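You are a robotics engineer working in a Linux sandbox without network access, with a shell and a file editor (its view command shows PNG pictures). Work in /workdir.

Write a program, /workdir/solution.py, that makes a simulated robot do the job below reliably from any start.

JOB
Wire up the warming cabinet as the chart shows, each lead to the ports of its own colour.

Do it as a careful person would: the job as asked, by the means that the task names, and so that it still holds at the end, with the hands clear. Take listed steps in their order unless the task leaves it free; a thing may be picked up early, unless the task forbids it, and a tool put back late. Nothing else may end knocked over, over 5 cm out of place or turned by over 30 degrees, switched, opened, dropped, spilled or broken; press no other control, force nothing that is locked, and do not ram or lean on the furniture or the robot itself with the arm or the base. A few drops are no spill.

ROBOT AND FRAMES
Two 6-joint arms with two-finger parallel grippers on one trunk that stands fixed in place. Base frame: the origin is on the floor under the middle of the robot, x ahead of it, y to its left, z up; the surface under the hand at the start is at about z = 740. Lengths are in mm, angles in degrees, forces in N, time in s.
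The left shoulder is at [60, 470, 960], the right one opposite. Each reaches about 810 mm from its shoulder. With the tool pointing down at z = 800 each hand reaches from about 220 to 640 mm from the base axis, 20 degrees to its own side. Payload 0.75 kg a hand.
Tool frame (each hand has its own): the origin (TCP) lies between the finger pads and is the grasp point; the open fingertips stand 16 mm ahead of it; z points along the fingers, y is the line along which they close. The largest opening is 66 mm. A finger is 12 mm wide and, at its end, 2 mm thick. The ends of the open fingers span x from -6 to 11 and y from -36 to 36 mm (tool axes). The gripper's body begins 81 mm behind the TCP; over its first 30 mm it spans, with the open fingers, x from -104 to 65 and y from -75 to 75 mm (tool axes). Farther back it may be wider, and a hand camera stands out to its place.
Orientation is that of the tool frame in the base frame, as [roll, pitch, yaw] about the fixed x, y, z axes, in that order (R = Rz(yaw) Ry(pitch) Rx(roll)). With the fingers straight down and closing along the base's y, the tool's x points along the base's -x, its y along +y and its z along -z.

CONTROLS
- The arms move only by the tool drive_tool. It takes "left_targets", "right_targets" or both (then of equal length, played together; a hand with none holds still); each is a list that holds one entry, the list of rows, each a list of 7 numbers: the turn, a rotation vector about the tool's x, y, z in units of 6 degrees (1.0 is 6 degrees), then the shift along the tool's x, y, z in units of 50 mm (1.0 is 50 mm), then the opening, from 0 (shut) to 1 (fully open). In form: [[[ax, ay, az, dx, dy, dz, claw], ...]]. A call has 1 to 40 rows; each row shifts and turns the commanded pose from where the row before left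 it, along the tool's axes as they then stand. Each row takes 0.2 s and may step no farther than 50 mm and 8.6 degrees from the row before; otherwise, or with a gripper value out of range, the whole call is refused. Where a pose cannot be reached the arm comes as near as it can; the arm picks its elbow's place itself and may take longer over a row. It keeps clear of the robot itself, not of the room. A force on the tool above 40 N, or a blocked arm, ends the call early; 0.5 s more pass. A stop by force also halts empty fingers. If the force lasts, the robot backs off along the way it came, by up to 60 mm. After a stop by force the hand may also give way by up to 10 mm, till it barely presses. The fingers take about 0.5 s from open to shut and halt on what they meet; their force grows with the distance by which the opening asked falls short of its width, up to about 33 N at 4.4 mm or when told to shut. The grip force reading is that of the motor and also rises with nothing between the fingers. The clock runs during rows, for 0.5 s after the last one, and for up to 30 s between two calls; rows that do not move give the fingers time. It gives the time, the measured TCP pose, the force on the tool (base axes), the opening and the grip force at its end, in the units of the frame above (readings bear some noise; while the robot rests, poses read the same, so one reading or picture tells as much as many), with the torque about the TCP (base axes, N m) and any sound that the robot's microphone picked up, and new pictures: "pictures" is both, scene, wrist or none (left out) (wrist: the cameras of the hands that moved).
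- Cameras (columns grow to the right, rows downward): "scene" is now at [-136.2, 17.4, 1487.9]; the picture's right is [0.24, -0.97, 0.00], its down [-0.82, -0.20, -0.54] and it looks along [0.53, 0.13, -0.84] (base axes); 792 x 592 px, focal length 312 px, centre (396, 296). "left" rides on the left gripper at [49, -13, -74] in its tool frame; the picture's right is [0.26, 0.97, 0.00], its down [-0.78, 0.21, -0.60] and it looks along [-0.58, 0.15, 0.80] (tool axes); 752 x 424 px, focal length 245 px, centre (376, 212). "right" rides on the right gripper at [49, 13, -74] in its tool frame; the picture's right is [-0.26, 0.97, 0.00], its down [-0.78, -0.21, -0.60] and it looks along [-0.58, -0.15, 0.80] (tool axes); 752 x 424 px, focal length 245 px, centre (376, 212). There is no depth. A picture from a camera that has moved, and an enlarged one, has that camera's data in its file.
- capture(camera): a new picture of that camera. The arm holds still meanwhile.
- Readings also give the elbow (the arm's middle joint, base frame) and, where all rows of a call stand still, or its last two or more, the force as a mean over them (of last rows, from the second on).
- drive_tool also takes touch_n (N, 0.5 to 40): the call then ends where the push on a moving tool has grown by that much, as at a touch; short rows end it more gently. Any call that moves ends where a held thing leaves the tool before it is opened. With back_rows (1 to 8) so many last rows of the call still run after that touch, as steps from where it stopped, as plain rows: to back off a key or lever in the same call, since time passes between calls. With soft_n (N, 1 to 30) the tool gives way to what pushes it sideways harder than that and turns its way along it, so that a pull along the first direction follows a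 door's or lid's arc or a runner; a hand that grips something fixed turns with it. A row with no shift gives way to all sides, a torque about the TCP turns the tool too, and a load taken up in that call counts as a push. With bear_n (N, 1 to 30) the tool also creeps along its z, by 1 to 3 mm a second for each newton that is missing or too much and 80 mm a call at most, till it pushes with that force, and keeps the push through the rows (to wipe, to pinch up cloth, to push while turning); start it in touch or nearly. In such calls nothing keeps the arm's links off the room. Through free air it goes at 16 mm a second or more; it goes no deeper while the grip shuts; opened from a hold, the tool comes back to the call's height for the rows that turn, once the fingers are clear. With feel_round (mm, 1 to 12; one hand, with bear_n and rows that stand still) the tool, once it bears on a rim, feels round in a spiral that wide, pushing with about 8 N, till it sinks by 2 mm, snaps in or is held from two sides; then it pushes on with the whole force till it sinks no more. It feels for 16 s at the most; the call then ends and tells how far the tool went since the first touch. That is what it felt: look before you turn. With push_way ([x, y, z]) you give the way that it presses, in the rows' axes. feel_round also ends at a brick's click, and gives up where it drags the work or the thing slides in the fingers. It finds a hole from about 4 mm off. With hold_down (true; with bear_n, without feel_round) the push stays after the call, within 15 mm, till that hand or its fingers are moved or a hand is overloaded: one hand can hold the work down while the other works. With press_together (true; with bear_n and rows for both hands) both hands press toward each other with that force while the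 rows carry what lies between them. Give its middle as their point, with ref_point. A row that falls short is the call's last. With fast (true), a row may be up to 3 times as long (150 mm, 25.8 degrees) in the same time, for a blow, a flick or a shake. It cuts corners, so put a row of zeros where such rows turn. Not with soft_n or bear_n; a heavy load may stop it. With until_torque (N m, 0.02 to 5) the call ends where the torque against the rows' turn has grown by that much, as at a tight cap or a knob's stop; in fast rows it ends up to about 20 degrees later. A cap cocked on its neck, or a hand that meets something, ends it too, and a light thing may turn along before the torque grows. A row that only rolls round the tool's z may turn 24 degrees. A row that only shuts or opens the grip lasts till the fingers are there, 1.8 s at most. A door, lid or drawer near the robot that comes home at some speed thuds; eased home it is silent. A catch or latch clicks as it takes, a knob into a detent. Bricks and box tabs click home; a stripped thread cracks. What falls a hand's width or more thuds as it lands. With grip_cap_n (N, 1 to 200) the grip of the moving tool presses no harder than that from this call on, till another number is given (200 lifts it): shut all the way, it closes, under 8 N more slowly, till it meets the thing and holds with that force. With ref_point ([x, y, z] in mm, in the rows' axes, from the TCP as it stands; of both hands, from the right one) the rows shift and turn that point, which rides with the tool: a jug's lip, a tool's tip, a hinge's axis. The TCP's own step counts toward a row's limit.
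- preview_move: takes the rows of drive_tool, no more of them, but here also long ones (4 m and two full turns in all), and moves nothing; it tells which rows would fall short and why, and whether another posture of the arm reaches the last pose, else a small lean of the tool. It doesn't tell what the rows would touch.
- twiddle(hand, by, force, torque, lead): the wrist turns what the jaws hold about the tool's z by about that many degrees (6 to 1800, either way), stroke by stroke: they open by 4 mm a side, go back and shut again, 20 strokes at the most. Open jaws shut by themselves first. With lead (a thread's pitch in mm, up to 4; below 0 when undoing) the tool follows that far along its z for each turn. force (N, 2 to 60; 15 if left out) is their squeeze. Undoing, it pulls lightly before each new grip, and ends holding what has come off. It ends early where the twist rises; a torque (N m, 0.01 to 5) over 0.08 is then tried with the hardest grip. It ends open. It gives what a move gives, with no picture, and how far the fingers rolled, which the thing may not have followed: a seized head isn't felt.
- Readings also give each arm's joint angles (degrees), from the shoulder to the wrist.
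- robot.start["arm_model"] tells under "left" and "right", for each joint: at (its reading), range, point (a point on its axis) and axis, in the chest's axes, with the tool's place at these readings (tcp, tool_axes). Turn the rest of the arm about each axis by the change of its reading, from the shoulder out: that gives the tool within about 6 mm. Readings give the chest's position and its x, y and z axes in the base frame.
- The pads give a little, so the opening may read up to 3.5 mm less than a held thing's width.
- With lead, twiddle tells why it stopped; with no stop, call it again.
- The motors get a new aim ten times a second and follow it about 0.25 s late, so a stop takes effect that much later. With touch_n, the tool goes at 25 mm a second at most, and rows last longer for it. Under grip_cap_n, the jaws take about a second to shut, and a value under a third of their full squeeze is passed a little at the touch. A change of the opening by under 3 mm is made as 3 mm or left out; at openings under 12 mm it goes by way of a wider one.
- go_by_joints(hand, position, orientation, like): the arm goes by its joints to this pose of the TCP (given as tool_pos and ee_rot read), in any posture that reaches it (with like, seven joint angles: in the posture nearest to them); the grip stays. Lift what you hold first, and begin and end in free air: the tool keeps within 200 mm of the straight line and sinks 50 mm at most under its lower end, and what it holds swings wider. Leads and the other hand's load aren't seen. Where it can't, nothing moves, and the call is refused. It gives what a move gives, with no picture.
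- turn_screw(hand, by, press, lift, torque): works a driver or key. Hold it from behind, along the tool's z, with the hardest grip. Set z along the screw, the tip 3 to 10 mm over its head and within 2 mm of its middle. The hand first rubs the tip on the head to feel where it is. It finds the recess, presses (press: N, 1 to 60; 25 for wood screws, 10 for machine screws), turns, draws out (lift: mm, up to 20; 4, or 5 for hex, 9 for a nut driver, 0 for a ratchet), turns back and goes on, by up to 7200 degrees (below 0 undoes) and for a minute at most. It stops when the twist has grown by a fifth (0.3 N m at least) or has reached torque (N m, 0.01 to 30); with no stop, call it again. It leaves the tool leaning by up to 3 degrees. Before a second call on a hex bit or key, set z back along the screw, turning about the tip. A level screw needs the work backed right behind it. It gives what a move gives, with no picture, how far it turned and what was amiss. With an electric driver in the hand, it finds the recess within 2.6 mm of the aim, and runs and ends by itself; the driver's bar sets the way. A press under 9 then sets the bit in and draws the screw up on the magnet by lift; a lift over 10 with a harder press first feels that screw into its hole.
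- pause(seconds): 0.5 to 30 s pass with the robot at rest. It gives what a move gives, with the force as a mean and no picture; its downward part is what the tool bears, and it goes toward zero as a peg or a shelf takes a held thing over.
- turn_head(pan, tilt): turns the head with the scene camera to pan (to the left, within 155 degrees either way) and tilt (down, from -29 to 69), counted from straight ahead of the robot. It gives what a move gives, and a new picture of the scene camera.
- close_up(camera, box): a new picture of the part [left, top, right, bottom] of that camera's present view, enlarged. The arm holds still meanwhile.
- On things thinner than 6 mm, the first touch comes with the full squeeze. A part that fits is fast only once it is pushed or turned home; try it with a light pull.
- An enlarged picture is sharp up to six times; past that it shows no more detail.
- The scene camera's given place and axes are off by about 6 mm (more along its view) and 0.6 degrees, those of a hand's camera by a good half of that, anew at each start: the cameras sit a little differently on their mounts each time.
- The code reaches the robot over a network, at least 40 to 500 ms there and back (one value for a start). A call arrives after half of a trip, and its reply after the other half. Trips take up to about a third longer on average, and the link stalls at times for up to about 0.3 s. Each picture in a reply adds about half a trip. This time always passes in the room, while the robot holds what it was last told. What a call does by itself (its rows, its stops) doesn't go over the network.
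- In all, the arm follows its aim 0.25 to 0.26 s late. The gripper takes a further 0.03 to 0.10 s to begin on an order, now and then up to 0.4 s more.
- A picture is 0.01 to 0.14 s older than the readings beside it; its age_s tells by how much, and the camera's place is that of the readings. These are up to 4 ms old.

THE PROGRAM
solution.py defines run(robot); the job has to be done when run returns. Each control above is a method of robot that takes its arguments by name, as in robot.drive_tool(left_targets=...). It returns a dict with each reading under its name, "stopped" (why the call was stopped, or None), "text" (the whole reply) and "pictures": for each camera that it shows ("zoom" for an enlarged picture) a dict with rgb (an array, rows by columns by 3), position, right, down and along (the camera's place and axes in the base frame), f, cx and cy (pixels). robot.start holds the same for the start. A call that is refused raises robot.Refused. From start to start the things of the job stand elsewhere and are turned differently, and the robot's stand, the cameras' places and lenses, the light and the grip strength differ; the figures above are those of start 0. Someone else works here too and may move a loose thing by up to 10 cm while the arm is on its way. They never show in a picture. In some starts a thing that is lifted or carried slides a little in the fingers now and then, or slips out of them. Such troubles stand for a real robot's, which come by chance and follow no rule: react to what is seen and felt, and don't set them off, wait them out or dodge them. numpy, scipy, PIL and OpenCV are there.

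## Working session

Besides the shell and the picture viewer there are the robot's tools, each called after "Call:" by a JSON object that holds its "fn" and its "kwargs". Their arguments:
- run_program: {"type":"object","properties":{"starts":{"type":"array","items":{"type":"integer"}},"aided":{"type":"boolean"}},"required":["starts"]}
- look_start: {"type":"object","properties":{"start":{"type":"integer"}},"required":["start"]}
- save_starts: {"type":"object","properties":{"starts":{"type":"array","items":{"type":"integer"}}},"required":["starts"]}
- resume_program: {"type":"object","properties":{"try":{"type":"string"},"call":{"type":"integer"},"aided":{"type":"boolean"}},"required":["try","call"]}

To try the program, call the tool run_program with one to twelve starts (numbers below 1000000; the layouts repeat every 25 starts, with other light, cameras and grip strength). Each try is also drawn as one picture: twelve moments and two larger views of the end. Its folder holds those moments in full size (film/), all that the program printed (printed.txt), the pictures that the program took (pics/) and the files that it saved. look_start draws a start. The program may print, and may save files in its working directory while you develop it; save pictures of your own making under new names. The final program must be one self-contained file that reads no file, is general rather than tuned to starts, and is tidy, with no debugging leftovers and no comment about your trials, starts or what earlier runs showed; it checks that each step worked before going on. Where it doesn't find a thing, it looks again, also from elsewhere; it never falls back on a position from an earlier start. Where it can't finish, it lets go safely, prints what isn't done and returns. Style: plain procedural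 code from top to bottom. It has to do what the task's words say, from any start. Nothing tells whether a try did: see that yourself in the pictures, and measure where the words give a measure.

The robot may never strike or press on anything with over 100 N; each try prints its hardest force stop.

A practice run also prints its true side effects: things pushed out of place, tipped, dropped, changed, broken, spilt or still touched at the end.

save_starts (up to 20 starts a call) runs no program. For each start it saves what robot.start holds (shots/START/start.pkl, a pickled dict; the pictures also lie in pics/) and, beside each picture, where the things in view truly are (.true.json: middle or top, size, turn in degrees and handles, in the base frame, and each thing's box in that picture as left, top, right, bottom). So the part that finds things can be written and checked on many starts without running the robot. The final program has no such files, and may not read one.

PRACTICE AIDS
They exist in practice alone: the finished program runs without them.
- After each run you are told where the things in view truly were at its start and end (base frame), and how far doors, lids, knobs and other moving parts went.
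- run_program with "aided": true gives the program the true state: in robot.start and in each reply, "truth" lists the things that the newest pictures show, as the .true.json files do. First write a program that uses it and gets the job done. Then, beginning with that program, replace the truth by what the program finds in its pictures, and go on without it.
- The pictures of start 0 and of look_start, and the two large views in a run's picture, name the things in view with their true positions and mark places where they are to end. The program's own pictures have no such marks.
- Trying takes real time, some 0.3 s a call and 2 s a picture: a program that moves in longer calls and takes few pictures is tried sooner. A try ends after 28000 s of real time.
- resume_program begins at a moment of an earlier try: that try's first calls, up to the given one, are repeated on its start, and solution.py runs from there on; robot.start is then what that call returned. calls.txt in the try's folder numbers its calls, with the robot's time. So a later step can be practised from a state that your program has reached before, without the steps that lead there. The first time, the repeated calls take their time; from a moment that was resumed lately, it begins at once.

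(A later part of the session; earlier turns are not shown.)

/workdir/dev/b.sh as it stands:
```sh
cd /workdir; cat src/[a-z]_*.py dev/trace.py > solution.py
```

```bash
cd /workdir && sed -n 245,365p solution.py; sed -n 1040,1378p solution.py
```

```text
def room_around(arm, q):
    """How far the hand stays from the boxes, the chart behind them and the leads before them."""
    position, axes = tool_pose(arm, q)
    x, _, z = (position + HAND_POINTS @ axes.T).T
    return min(np.maximum(arm.face - x, z - CABINET_TOP).min(), arm.face + 110 - x.max(), z.min() - LEADS_TOP)


def room_along(arm, way):
    return min(room_around(arm, q) for start, end in zip(way, way[1:]) for q in np.linspace(start, end, 13))


def slack_aim(arm):
    """The aim that pushes on nothing: each joint in the middle of the play that its friction leaves."""
    return arm.q + (arm.lag[1] + arm.lag[-1]) / 2


def aim_joints(robot, arm, aim):
    """Give the motors these joint angles as their aim."""
    position, axes, _ = chain(arm, aim)
    try:
        reply = robot.go_by_joints(
            hand=arm.name, position=position.tolist(), like=np.insert(aim, 2, 0.0).tolist(),
            orientation=Rotation.from_matrix(axes).as_euler("xyz", degrees=True).tolist())
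    except robot.Refused:
        return False
    take_readings(arm, reply)
    arm.aim = arm.q if reply["stopped"] else aim
    return not reply["stopped"]


def swing(robot, arm, q):
    """Turn all joints together to these readings."""
    return aim_joints(robot, arm, q + np.where(q > arm.q, arm.lag[1], arm.lag[-1]))


def go_to_posture(robot, arm, q):
    """Go through free air by the joints, with the shoulder raised on the way where the hand would sweep too low."""
    if q is None:
        return False
    lifts = np.outer([8, 16, 24, 32], [0, -1, 0, 0, 0, 0])
    ways = [[arm.q, q]] + [[arm.q, arm.q + lift, q + lift, q] for lift in lifts]
    enough = min(22.0, room_around(arm, arm.q) - 5, room_around(arm, q) - 5)
    way = max(ways, key=lambda way: min(room_along(arm, way), enough))
    return room_along(arm, way) > enough - 10 and all(swing(robot, arm, posture) for posture in way[1:])


def drive(robot, arm, aims, rest=1):
    """Play a list of joint aims as rows, then rest for some rows. A stop leaves the aim unknown, so it is set anew."""
    position, axes, _ = chain(arm, arm.aim)
    rows = []
    for aim in aims:
        new_position, new_axes, _ = chain(arm, aim)
        rows.append([*(turn_vector(axes.T @ new_axes) / 6), *(axes.T @ (new_position - position) / 50), arm.opening])
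        position, axes = new_position, new_axes
    rows += [[0, 0, 0, 0, 0, 0, arm.opening]] * rest
    try:
        reply = robot.drive_tool(**{arm.name + "_targets": [np.array(rows, float).tolist()]})
    except robot.Refused:
        return False
    take_readings(arm, reply)
    arm.aim = arm.q if reply["stopped"] else [arm.aim, *aims][-1]
    if reply["stopped"]:
        aim_joints(robot, arm, slack_aim(arm))
    return not reply["stopped"]


def set_gap(robot, arm, gap):
    arm.opening = gap / FULL_GAP
    return drive(robot, arm, [], rest=2)


def relax(robot, arm):
    """Take back any push."""
    return drive(robot, arm, [arm.aim + share * (slack_aim(arm) - arm.aim) for share in (0.34, 0.67, 1.0)])


def line_of_joints(arm, q, position, axes, step):
    """Joint readings along the straight way from q to a pose, or None."""
    start, start_axes = tool_pose(arm, q)
    twist = turn_vector(axes @ start_axes.T)
    count = min(38, math.ceil(max(np.linalg.norm(position - start) / step, np.linalg.norm(twist) / 4, 1)))
    path = [q]
    for share in np.arange(1, count + 1) / count:
        path.append(joints_for(arm, start + share * (position - start), turn(share * twist) @ start_axes, path[-1]))
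        if path[-1] is None or np.abs(path[-1] - path[-2]).max() > 90:
            return None
    return path[1:]


def stroke(robot, arm, position, axes, step=10.0, learn=0.4):
    """Move in a straight line, aiming past each joint's goal by the lag that its friction causes."""
    path = line_of_joints(arm, arm.q, position, axes, step)
    if path is None:
        return False
    travel = path[-1] - arm.q
    moving = np.abs(travel) > [0.02, 0.02, 0.02, 0.08, 0.05, 0.15]
    lag = np.where(moving, np.where(travel > 0, arm.lag[1], arm.lag[-1]), arm.aim - path[-1])
    if not drive(robot, arm, [q + lag for q in path]):
        return False
    for way in (1, -1):
        arm.lag[way] += (moving & (travel * way > 0)) * learn * np.clip(path[-1] - arm.q, -1, 1)
    return True


def misses_by(arm, position, axes, point):
    """The way from where a point of the tool is to where this pose would have it."""
    at, at_axes = tool_pose(arm)
    return position + axes @ point - at - at_axes @ point


def settle(robot, arm, position, axes, point, tolerance):
    """Move to a pose and correct it, a few times at most, till that point of the tool is within the tolerance."""
    for _ in range(4):
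        moved = stroke(robot, arm, position, axes)
        if not moved or np.all(np.abs(misses_by(arm, position, axes, point)) < tolerance):
            return


def park(robot, arm):

def tilt_of(held):
    """How far the hand leans from upright when the held plug lies level."""
    return -yaw_pitch(-held.axis)[1]


def fit_to_plug_in(held):
    """The barrel has to stand out ahead of the fingers, and the hand has to lean back from the port."""
    stands_out = (held.centre - FINGERTIP) @ held.axis + PLUG_HALF
    return stands_out > 5.5 and 20 < tilt_of(held) < 52


def carry(robot, arm, position, axes):
    """Move a held plug in short stages; False where it slips out or something holds its lead back."""
    start, start_axes = tool_pose(arm)
    twist = turn_vector(axes @ start_axes.T)
    count = math.ceil(max(np.linalg.norm(position - start) / 20, np.linalg.norm(twist) / 12, 1))
    behind = math.inf
    for share in np.arange(1, count + 1) / count:
        pose = start + share * (position - start), turn(share * twist) @ start_axes
        if not stroke(robot, arm, *pose, 7.0, 0.2) or not holds_plug(arm):
            return False
        before, behind = behind, np.linalg.norm(misses_by(arm, *pose, FINGERTIP))
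        if behind > max(SNAG, before + 4):
            return False
    return True


def let_go(robot, arm):
    """Open the fingers without a push left in the arm, and lift them clear."""
    relax(robot, arm)
    set_gap(robot, arm, NARROW_GAPS[0])
    stroke(robot, arm, *stand_off(*tool_pose(arm), ENTRY_HEIGHT), 8.0)


def put_down(robot, arm, plug_height):
    """Draw back from the boxes, lower whatever the fingers still hold to just over the bench and let go."""
    relax(robot, arm)
    position, axes = tool_pose(arm)
    position[0] = min(position[0], arm.face - 75)
    if arm.gap > 1.5:
        stroke(robot, arm, position, axes, 5.0, 0.0)
    position[2] = plug_height + 1 - (axes @ FINGERTIP)[2]
    if arm.gap > 1.5:
        stroke(robot, arm, position, axes, 5.0, 0.0)
    let_go(robot, arm)


def take_plug(robot, plan, plug, gap):
    """Measure a plug from above, take it and lift it. Gives its place in the tool, or None."""
    arm = plan.arm
    if not (set_gap(robot, arm, gap + abs(plan.grip.skew) / 4) and go_to_posture(robot, arm, plan.q)
            and stroke(robot, arm, *hover_pose(plug, plan.grip), 15.0)):
        return None
    plug = measure_lying_plug(robot, arm, plug)
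    if not plug:
        return None
    held = grasp(robot, arm, plug, plan.grip)
    if not held:
        let_go(robot, arm)
        return None
    lifted = all(carry(robot, arm, *pose) for pose in way_up(held, *tool_pose(arm), plan.obstacles))
    held = look_at_held(robot, arm, held) if lifted else None
    if not held:
        put_down(robot, arm, plug.centre[2])
    return held


# ------------------------------------------------------------- plugging in

def tip_in_port(arm, held, target):
    """The pin's tip from the port's mouth: its depth, and how far it is off to the left and upward."""
    position, axes = tool_pose(arm)
    return axis_frame(target.axis).T @ (position + axes @ held.tip - target.centre)


def line_up(robot, arm, held, target):
    """Bring the pin just before the hole, moving forward only so that the joints' friction stays the same."""
    for tolerance in (1.1, 1.1, 1.3, 1.5):
        for depth in (-9.0, -5.0, -1.5):
            if not stroke(robot, arm, *holding_pose(held, target, depth), 2.0, 0.3) or not holds_plug(arm):
                return False
        if np.linalg.norm(tip_in_port(arm, held, target)[1:]) < tolerance:
            return True
        stroke(robot, arm, *holding_pose(held, target, -14.0), 4.0, 0.3)
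    return False


def push_in(robot, arm, held, target, stride):
    """Push in strides till the plug is heard to snap in; lightly and in short ones while the pin is outside the hole.

    The aim leans against the way that the soft arm gives, and against a hand that sinks or rises."""
    aimed, lifted, push = tip_in_port(arm, held, target)[0], 0.0, 0.0
    arm.clicked = False
    for _ in range(24):
        depth, _, height = tip_in_port(arm, held, target)
        ahead = depth + (stride if depth > IN_HOLE else STRIDES[0])
        lift = np.clip(lifted - 1.5 * (height - np.clip(height, -0.8, 0.8)), -5.0, 5.0)
        here = joints_for(arm, *holding_pose(held, target, aimed, lifted), arm.q)
        there = joints_for(arm, *holding_pose(held, target, ahead, lift), arm.q)
        too_hard = push > np.interp(depth, (1.3, 3.0, IN_HOLE), (5.0, 10.0, 35.0))
        if here is None or there is None or too_hard or depth > PIN_LENGTH[held.colour] + 2:
            break
        more = max(aimed - depth, -push)
        _, axes, jacobian = chain(arm, arm.q + arm.offset)
        lever = np.cross(axes @ held.tip, target.axis)
        torques = (np.degrees(jacobian[:3].T @ target.axis) + jacobian[3:].T @ lever) / 1000
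        step = there - here + more * torques / STIFFNESS
        aimed, lifted, push = ahead, lift, push + more
        moved = drive(robot, arm, [arm.aim + share * step for share in (0.5, 1.0)])
        if arm.clicked or not moved or not holds_plug(arm):
            break
    relax(robot, arm)
    return arm.clicked


def push_home(robot, arm, held, target):
    """Push till the plug snaps in, anew with longer strides where the push ends with the pin part way in."""
    for stride in STRIDES:
        if push_in(robot, arm, held, target, stride):
            return True
        if not holds_plug(arm) or not IN_HOLE < tip_in_port(arm, held, target)[0] < PIN_LENGTH[held.colour]:
            break
    return False


def draw_back(robot, arm, held, target):
    """Take the pin straight away from the port."""
    position, axes = tool_pose(arm)
    way = tip_in_port(arm, held, target)[0] - LOOK_DEPTH + 8
    return stroke(robot, arm, position - way * target.axis, axes, 3.0, 0.0)


def plug_in(robot, arm, held, target):
    """Line up a plug that is held before its port and push it home. False where it has to be put down again."""
    for left, up in AIM_SHIFTS:
        lower = 0.4 * max(0.0, tilt_of(held) - 30)
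        settle(robot, arm, *holding_pose(held, target, LOOK_DEPTH, -lower), held.tip, 2.5)
        held = look_at_held(robot, arm, held, target)
        if not held or not fit_to_plug_in(held):
            return False
        aim = SimpleNamespace(centre=target.centre + axis_frame(target.axis) @ [0.0, left, up], axis=target.axis,
                              roll=target.roll)
        if line_up(robot, arm, held, aim) and push_home(robot, arm, held, aim):
            return True
        draw_back(robot, arm, held, target)
    return False


def measure_seat(robot, arm, colour, target, clicked):
    """The plug in a port and whether it is home, or None if none is seen there. It may also hang by its pin."""
    distance = np.linalg.norm(target.centre - tool_pose(arm)[0]) + 75
    view = hand_view(robot, arm, target.centre - 12 * target.axis, np.clip(distance / 40, 3.0, 6.0))
    edges = find_edges(view)
    ring, _, agreeing = match_parts(view, edges, [RING], target.centre, target.axis,
                                    [[0], span(8, 0.3), span(10, 0.3), [0], [0]], [3, 0.05, 0.05, 3, 3])
    if agreeing < 60:
        return None
    target.centre = ring
    pivoted = [[(along - PLUG_HALF - 4, radius) for along, radius in part] for part in (BARREL, BOOT)]
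    straight = [span(6, 0.3), span(0.9, 0.3), span(0.6, 0.3), span(4, 2), span(4, 2)], [0.02, 1, 1, 0.3, 0.3]
    crooked = [span(6, 0.6) - 3, span(2, 1), span(3, 1), span(30, 3), span(24, 3) - 22], [0.1, 0.3, 0.3, 0.02, 0.02]
    best, most_agreeing = None, 115
    for search in (straight, crooked):
        pivot, axis, agreeing = match_parts(view, edges, pivoted, ring, target.axis, *search)
        centre = pivot - (PLUG_HALF + 4) * axis
        sight = np.column_stack([-target.axis, view.position - centre])
        gap = np.linalg.lstsq(sight, view.position - ring, rcond=None)[0][0] - PLUG_HALF
        if agreeing > most_agreeing and share_of_colour(view, colour, centre, axis) > 0.5:
            home = gap <= SEATED_GAP[clicked] and angle_between(axis, target.axis) < 8
            best, most_agreeing = SimpleNamespace(colour=colour, centre=centre, axis=axis, home=home), agreeing
            if home:
                break
    return best


def set_right(robot, arm, plug, target):
    """Take hold of a plug that isn't home in its port, and push it in or plug it in anew. True where it snapped in."""
    taking = grasp_pose(plug, SEATING_GRIP)
    position, axes = stand_off(*taking, ENTRY_HEIGHT)
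    postures = [q for q in postures_for(arm, position + ARRIVE_HEIGHT * UP, axes)
                if strain(arm, q, [(position, axes), taking]) < math.inf]
    if not (postures and set_gap(robot, arm, NARROW_GAPS[0]) and go_to_posture(robot, arm, postures[0])
            and stroke(robot, arm, position, axes, 15.0)):
        return False
    plug = measure_seat(robot, arm, plug.colour, target, False)
    if not plug:
        return False
    held = grasp(robot, arm, plug, SEATING_GRIP)
    clicked = False
    if held:
        relax(robot, arm)
        clicked = angle_between(plug.axis, target.axis) < 5 and push_home(robot, arm, held, target)
    if held and not clicked and not plug.home:
        draw_back(robot, arm, held, target)
        clicked = plug_in(robot, arm, held, target)
        if not clicked:
            put_down(robot, arm, target.centre[2] - PORT_HEIGHT + PLUG_HALF)
            return False
    let_go(robot, arm)
    return clicked


# ----------------------------------------------------------------- the job

def survey_by_hand(robot, arm, point):
    """The empty ports and the plugs that a hand's camera shows around a point of the bench."""
    if not look_at(robot, arm, point, 0, -10, 280.0):
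        return [], []
    return survey([hand_view(robot, arm, point, 1.6)])


def all_found(ports):
    return all(sum(port.colour == colour for port in ports) == count for colour, count in PORT_COUNT.items())


def find_ports(robot, arms):
    """Look for the ports with the head, and if need be with the hands. Gives the head's view and the ports."""
    for pan, tilt in HEAD_AIMS:
        head = as_view(robot.turn_head(pan=pan, tilt=tilt)["pictures"]["scene"])
        ports = survey(head_views(robot, head))[0]
        if all_found(ports):
            return head, ports
    for arm in arms:
        for y, x in itertools.product(SEARCH_LANES, (350.0, 420.0)):
            for seen in survey_by_hand(robot, arm, np.array([x, y * arm.side, BENCH_Z]))[0]:
                if all(port.colour != seen.colour or np.linalg.norm(port.centre - seen.centre) > 75 for port in ports):
                    ports.append(seen)
        park(robot, arm)
    return head, sorted(ports, key=lambda port: -port.centre[1])


def on_bench(ports, plugs):
    face = np.median([port.centre[0] for port in ports])
    return [plug for plug in plugs if plug.centre[0] < face - 8]


def search_with_hands(robot, arms, ports):
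    """Look over the bench with the hand cameras till one shows a plug for an empty port."""
    middle = np.mean([port.centre for port in ports], axis=0) - [110.0, 0.0, PORT_HEIGHT]
    for arm in arms:
        for y in SEARCH_LANES:
            plugs = survey_by_hand(robot, arm, middle + [0.0, y * arm.side, 0.0])[1]
            for plug in plugs:
                plug.centre = 2 * plug.centre - from_head(arm, ports, plug.centre)
            if pair_up(ports, on_bench(ports, plugs)):
                park(robot, arm)
                return on_bench(ports, plugs)
        park(robot, arm)
    return []


def find_loose_plugs(robot, head, arms, ports):
    """The plugs on the bench. A port that shows its hole counts as empty again."""
    empty, plugs = survey(head_views(robot, head))
    for port in ports:
        if any(np.linalg.norm(port.centre - other.centre) < 10 for other in empty):
            port.filled = port.clicked = False
    plugs = on_bench(ports, plugs)
    if pair_up(ports, plugs) or all(port.filled or len(port.tries) >= MOST_TRIES for port in ports):
        return plugs
    return search_with_hands(robot, arms, ports)


def move_plug(robot, arms, ports, plug, index, grips):
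    """Take a plug to its port, or to a better place on the bench; where that fails, put it down again."""
    port = ports[index]
    gap = NARROW_GAPS[(len(port.tries) + (plug.clutter > 0.1)) % len(NARROW_GAPS)]
    plan = plan_job(arms, ports, plug, index, grips)
    if plan and index not in plan.arm.ports:
        measure_port(robot, plan.arm, ports, index)
        park(robot, plan.arm)
        plan = plan_job([plan.arm], ports, plug, index, grips)
    port.tries.append(plan)
    if not plan:
        return
    arm, plug = plan.arm, as_seen_by(plan.arm, ports, plug)
    held = take_plug(robot, plan, plug, gap)
    if held and plan.grip.to_port:
        arrived = port.filled = port.clicked = (
            fit_to_plug_in(held) and all(carry(robot, arm, *pose) for pose in way_to_port(held, plan.target)[:2])
            and plug_in(robot, arm, held, plan.target))
    else:
        arrived = held and all(carry(robot, arm, *pose) for pose in way_to_bench(held, plan.target))
    if arrived:
        let_go(robot, arm)
    elif held:
        put_down(robot, arm, plug.centre[2])
    park(robot, arm)


def inspect_ports(robot, arms, ports):
    """Look at every port from near by, and see to a plug that isn't home. Gives the ports seen to be right."""
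    seated = []
    for arm in arms:
        for index, port in enumerate(ports):
            if arm is not max(arms, key=lambda other: (index in other.ports, other.side * port.centre[1])):
                continue
            centre, axis = port_pose(arm, ports, index)
            target, plug = SimpleNamespace(centre=centre, axis=axis, roll=0), None
            for yaw, tilt in ((0, 5), (-25, 5), (20, 15)):
                if not plug and look_at(robot, arm, centre, yaw * arm.side, tilt, 225.0):
                    plug = measure_seat(robot, arm, port.colour, target, port.clicked)
            port.filled = bool(plug)
            if plug and plug.home:
                seated.append(port)
            elif plug:
                port.clicked = set_right(robot, arm, plug, target)
                park(robot, arm)
        park(robot, arm)
    return seated


def run(robot):
    arms = []
    for name in ("left", "right"):
        arm = make_arm(robot.start, name)
        if calibrate_camera(robot, arm):
            arms.append(arm)
        park(robot, arm)
    head, ports = find_ports(robot, arms)
    if not all_found(ports):
        print("Not done: not all ports were found, so no lead is plugged in.")
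        return
    arms = [arm for arm in arms if calibrate_joints(robot, arm, ports)]
    for _ in range(MOST_ROUNDS):
        while True:
            plugs = find_loose_plugs(robot, head, arms, ports)
            if not pair_up(ports, plugs):
                break
            move_plug(robot, arms, ports, *next_move(ports, plugs))
        seated = inspect_ports(robot, arms, ports)
        if len(seated) == len(ports):
            break
    missing = [port.colour for port in ports if not any(port is other for other in seated)]
    if missing:
        print("Not done: no plug was seen to be home in these ports: " + ", ".join(missing))
    else:
        print("All plugs are home in the ports of their colour.")
```

```bash
cd /workdir && python3 -c "
from PIL import Image
import glob
n=['397','405','439','461','486','513','530','557']
ims=[Image.open(f'runs/030_start71/pics/{k}_zoom.png').convert('RGB') for k in n]
w,h=480,270
M=Image.new('RGB',(w*3,h*3))
for i,im in enumerate(ims):
    M.paste(im.resize((w,h)),((i%3)*w,(i//3)*h))
M.save('/tmp/m71.png')
"
```

```text
(no output)
```

View /tmp/m71.png

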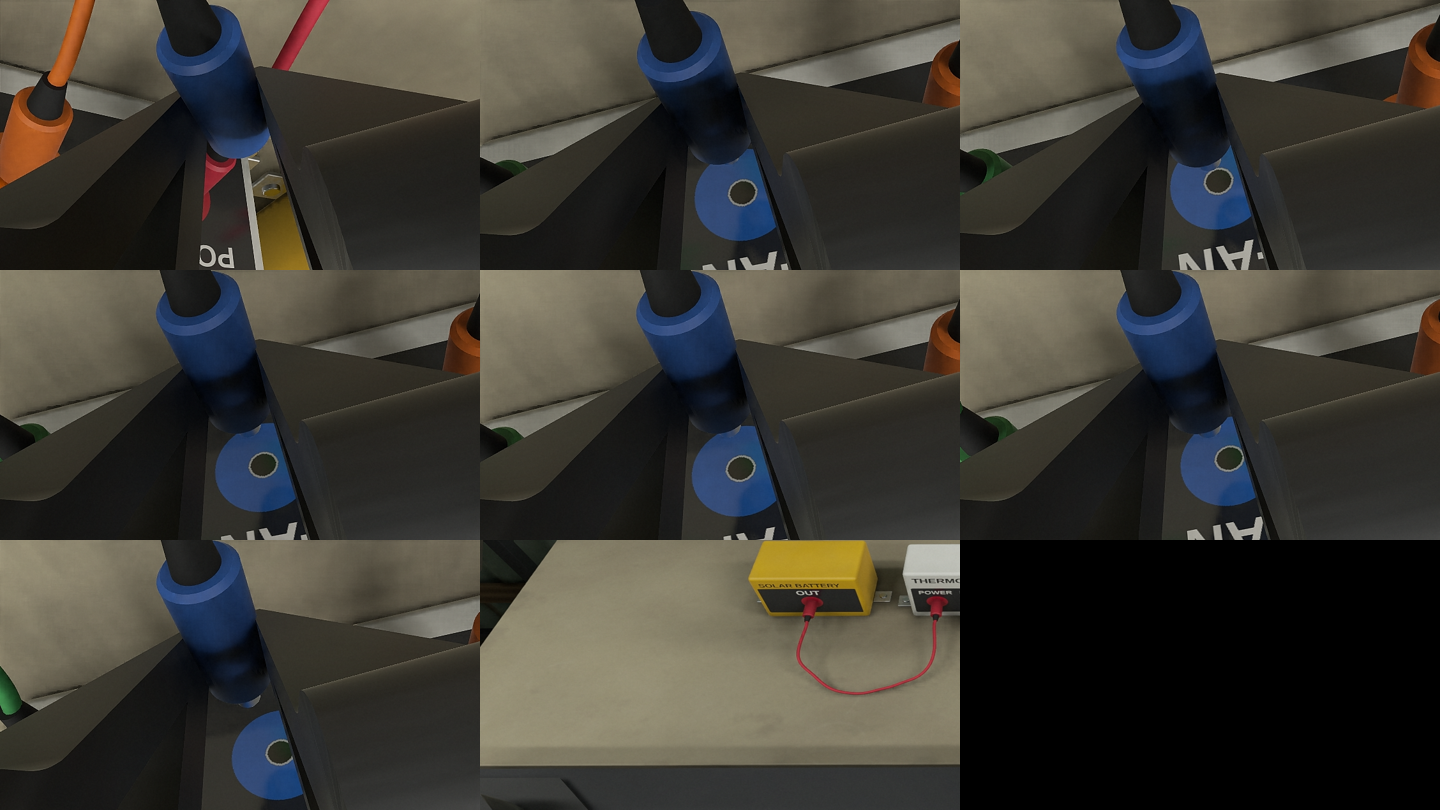

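```bash
cd /workdir && cp solution.py /workdir/final_v30.py && cp -r src src_v30 && cat dev/trace.py | head -80 && grep -n "trace(" src/*.py | cut -c1-220 && sh dev/b.sh && grep -c blind solution.py
```

```text
import pickle
np.set_printoptions(precision=2, suppress=True, linewidth=220)
def _fmt(a):
    if isinstance(a, (float, np.floating)): return '%.2f' % a
    if isinstance(a, (list, tuple)) and a and isinstance(a[0], (float, np.floating)): return str(np.array(a))
    return str(a).replace('array', '').replace('\n', ' ')
def trace(*a):
    with open('trace.txt', 'a') as f: f.write(' '.join(_fmt(x) for x in a) + '\n')
class Spy:
    def __init__(s, robot): s.__dict__['r'] = robot; s.__dict__['n'] = [0]
    def __getattr__(s, k):
        v = getattr(s.r, k)
        if k in ('start', 'Refused'): return v
        def call(**kw):
            try: out = v(**kw)
            except s.r.Refused as e:
                trace('   #%d' % s.n[0], k, 'REFUSED', str(e)[:300]); raise
            s.n[0] += 1
            extra = [l for l in out['text'].split('\n') if not l.startswith(('t:', 'left_', 'right_', 'chest', 'head pan', 'left joints', 'right joints')) and 'times; it has' not in l and not l.startswith('stops so far')]
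            if extra or out['stopped']: trace('   #%d' % s.n[0], k, out.get('t'), extra, [out.get(h + w) for h in ('left', 'right') for w in ('_tool_pos', '_joint angles', '_wrist_force')] if out['stopped'] else '')
            return out
        return call
_hv = hand_view
_views = [0]
def hand_view(robot, arm, point, times):
    v = _hv(robot, arm, point, times); _views[0] += 1
    cv2.imwrite('v%03d.png' % _views[0], v.rgb[:, :, ::-1])
    d = {k: x for k, x in vars(v).items() if k != 'rgb'}; d.update(gap=arm.gap, point=point, hand=arm.name)
    pickle.dump(d, open('v%03d.pkl' % _views[0], 'wb'))
    trace('view', _views[0], 'call', robot.n[0])
    return v
_drive = drive
_log = []
def drive(robot, arm, aims, rest=1, **options):
    q0, a0 = arm.q, arm.aim
    ok = _drive(robot, arm, aims, rest, **options)
    _log.append(dict(n=robot.n[0], hand=arm.name, q0=q0, a0=a0, q=arm.q, aim=arm.aim, F=arm.force, T=np.array(arm.reply[arm.name + '_wrist_torque']), J=chain(arm, arm.q)[2], rows=len(aims), opt=options, gap=arm.gap))
    pickle.dump(_log, open('drives.pkl', 'wb'))
    return ok
_lj = line_of_joints
_st = stroke
def stroke(robot, arm, position, axes, step=10.0, learn=0.4):
    if _lj(arm, arm.q, position, axes, step) is None: trace('   #%d' % robot.n[0], 'NO IK', arm.q, position)
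    return _st(robot, arm, position, axes, step, learn)
_mb = map_bench
_maps = [0]
def map_bench(views):
    b = _mb(views); _maps[0] += 1; cv2.imwrite('map%02d.jpg' % _maps[0], b[:, :, ::-1]); return b
_run = run
def run(robot):
    _run(Spy(robot))
src/c_move.py:66:    trace("   #lift", len(way), room_along(arm, way), enough) if room_along(arm, way) < enough - 3 else None
src/c_move.py:138:        trace("settle", misses_by(arm, position, axes, point))
src/f_cal.py:21:    trace("camera", arm.name, x, agreeing)
src/f_cal.py:67:            trace("ring", index, at, yaw_pitch(normal), agreeing)
src/f_cal.py:99:    trace("offsets", arm.name, arm.offset, len(arm.sightings), np.sqrt(np.mean(fit.fun ** 2)), arm.ports)
src/h_hand.py:17:        trace("lying", centre, yaw_pitch(axis), agreeing, "expected", plug.centre)
src/h_hand.py:36:    trace("grasp", arm.gap, arm.force)
src/h_hand.py:55:    trace("held", view.tool_axes.T @ (centre - view.tool), yaw_pitch(-view.tool_axes.T @ axis), agreeing)
src/h_hand.py:63:        trace("port", at, at - target.centre, agreeing)
src/h_hand.py:90:        trace("carry", misses_by(arm, *pose, FINGERTIP), arm.force)
src/h_hand.py:151:            trace("line", depth, tip_in_port(arm, held, target))
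src/h_hand.py:180:        trace("push", push, tip_in_port(arm, held, target), arm.force, arm.gap, arm.reply[arm.name + "_finger_force"], stride)
src/h_hand.py:228:        trace("seat no ring", agreeing)
src/h_hand.py:240:        trace("seat", search is straight, 0.0, gap, agreeing, share_of_colour(view, colour, centre, axis), centre, yaw_pitch(axis))
src/i_main.py:73:        trace("NOPLAN", port.colour, index, plug.centre, plug.axis)
src/i_main.py:75:    trace("PLAN", port.colour, index, plan.arm.name, plan.grip.tilt, plan.grip.skew, plan.grip.roll, plan.grip.ahead, plan.cost, plan.q, "port" if plan.grip.to_port else "bench", len(grips), plug.centre,
src/i_main.py:88:    trace("RESULT", port.colour, index, bool(arrived))
0
```

Call:
{"fn": "run_program", "kwargs": {"starts": [71,70]}}

```text
start 71: the program ran to its end; ended at 674 s after 467 calls; force stops 11, the hardest at 40 N; side effects: none; picture: runs/031_start71/film.png
truly, at the start (base frame, mm): red lead middle [340.0, 299.0, 743.0]; red plug middle [449.0, 357.0, 747.0], turned -102.0 degrees; red plug middle [416.0, 201.0, 747.0], turned -102.0 degrees; orange lead middle [243.0, -99.0, 739.0]; orange plug middle [375.0, 101.0, 747.0], turned -97.0 degrees; orange plug middle [322.0, -324.0, 747.0], turned -97.0 degrees; blue lead middle [324.0, -25.0, 743.0]; blue plug middle [443.0, 117.0, 747.0], turned -100.0 degrees; blue plug middle [387.0, -199.0, 747.0], turned -100.0 degrees; green lead middle [392.0, -93.0, 749.0]; green plug middle [430.0, 13.0, 747.0], turned -95.0 degrees
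truly, at the end (base frame, mm): red lead middle [386.0, 193.0, 759.0]; red plug middle [479.0, 270.0, 779.0], turned -89.0 degrees; red plug middle [479.0, 115.0, 780.0], turned -89.0 degrees; orange lead middle [364.0, -118.0, 755.0]; orange plug middle [478.0, 65.0, 779.0], turned -91.0 degrees; orange plug middle [479.0, -246.0, 780.0], turned -89.0 degrees; blue lead middle [388.0, -142.0, 758.0]; blue plug middle [479.0, 15.0, 781.0], turned -90.0 degrees; blue plug middle [480.0, -305.0, 780.0], turned -91.0 degrees; green lead middle [409.0, -120.0, 759.0]; green plug middle [482.0, -35.0, 780.0], turned -90.0 degrees
All plugs are home in the ports of their colour.

start 70: the program ran to its end; ended at 541 s after 397 calls; force stops 0; side effects: none; picture: runs/031_start70/film.png
truly, at the start (base frame, mm): red lead middle [376.0, 265.0, 743.0]; red plug middle [481.0, 332.0, 747.0], turned -98.0 degrees; red plug middle [459.0, 173.0, 747.0], turned -98.0 degrees; orange lead middle [336.0, -68.0, 742.0]; orange plug middle [461.0, 132.0, 747.0], turned -99.0 degrees; orange plug middle [421.0, -293.0, 747.0], turned -96.0 degrees; blue lead middle [293.0, -56.0, 744.0]; blue plug middle [427.0, 68.0, 747.0], turned -107.0 degrees; blue plug middle [339.0, -236.0, 747.0], turned -106.0 degrees; green lead middle [391.0, -182.0, 749.0]; green plug middle [434.0, -93.0, 747.0], turned -91.0 degrees
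truly, at the end (base frame, mm): red lead middle [386.0, 141.0, 759.0]; red plug middle [479.0, 220.0, 779.0], turned -91.0 degrees; red plug middle [480.0, 65.0, 780.0], turned -90.0 degrees; orange lead middle [342.0, -136.0, 753.0]; orange plug middle [479.0, 15.0, 780.0], turned -90.0 degrees; orange plug middle [479.0, -295.0, 780.0], turned -89.0 degrees; blue lead middle [389.0, -195.0, 759.0]; blue plug middle [480.0, -35.0, 780.0], turned -90.0 degrees; blue plug middle [480.0, -355.0, 780.0], turned -91.0 degrees; green lead middle [409.0, -170.0, 760.0]; green plug middle [481.0, -85.0, 780.0], turned -90.0 degrees
All plugs are home in the ports of their colour.
```

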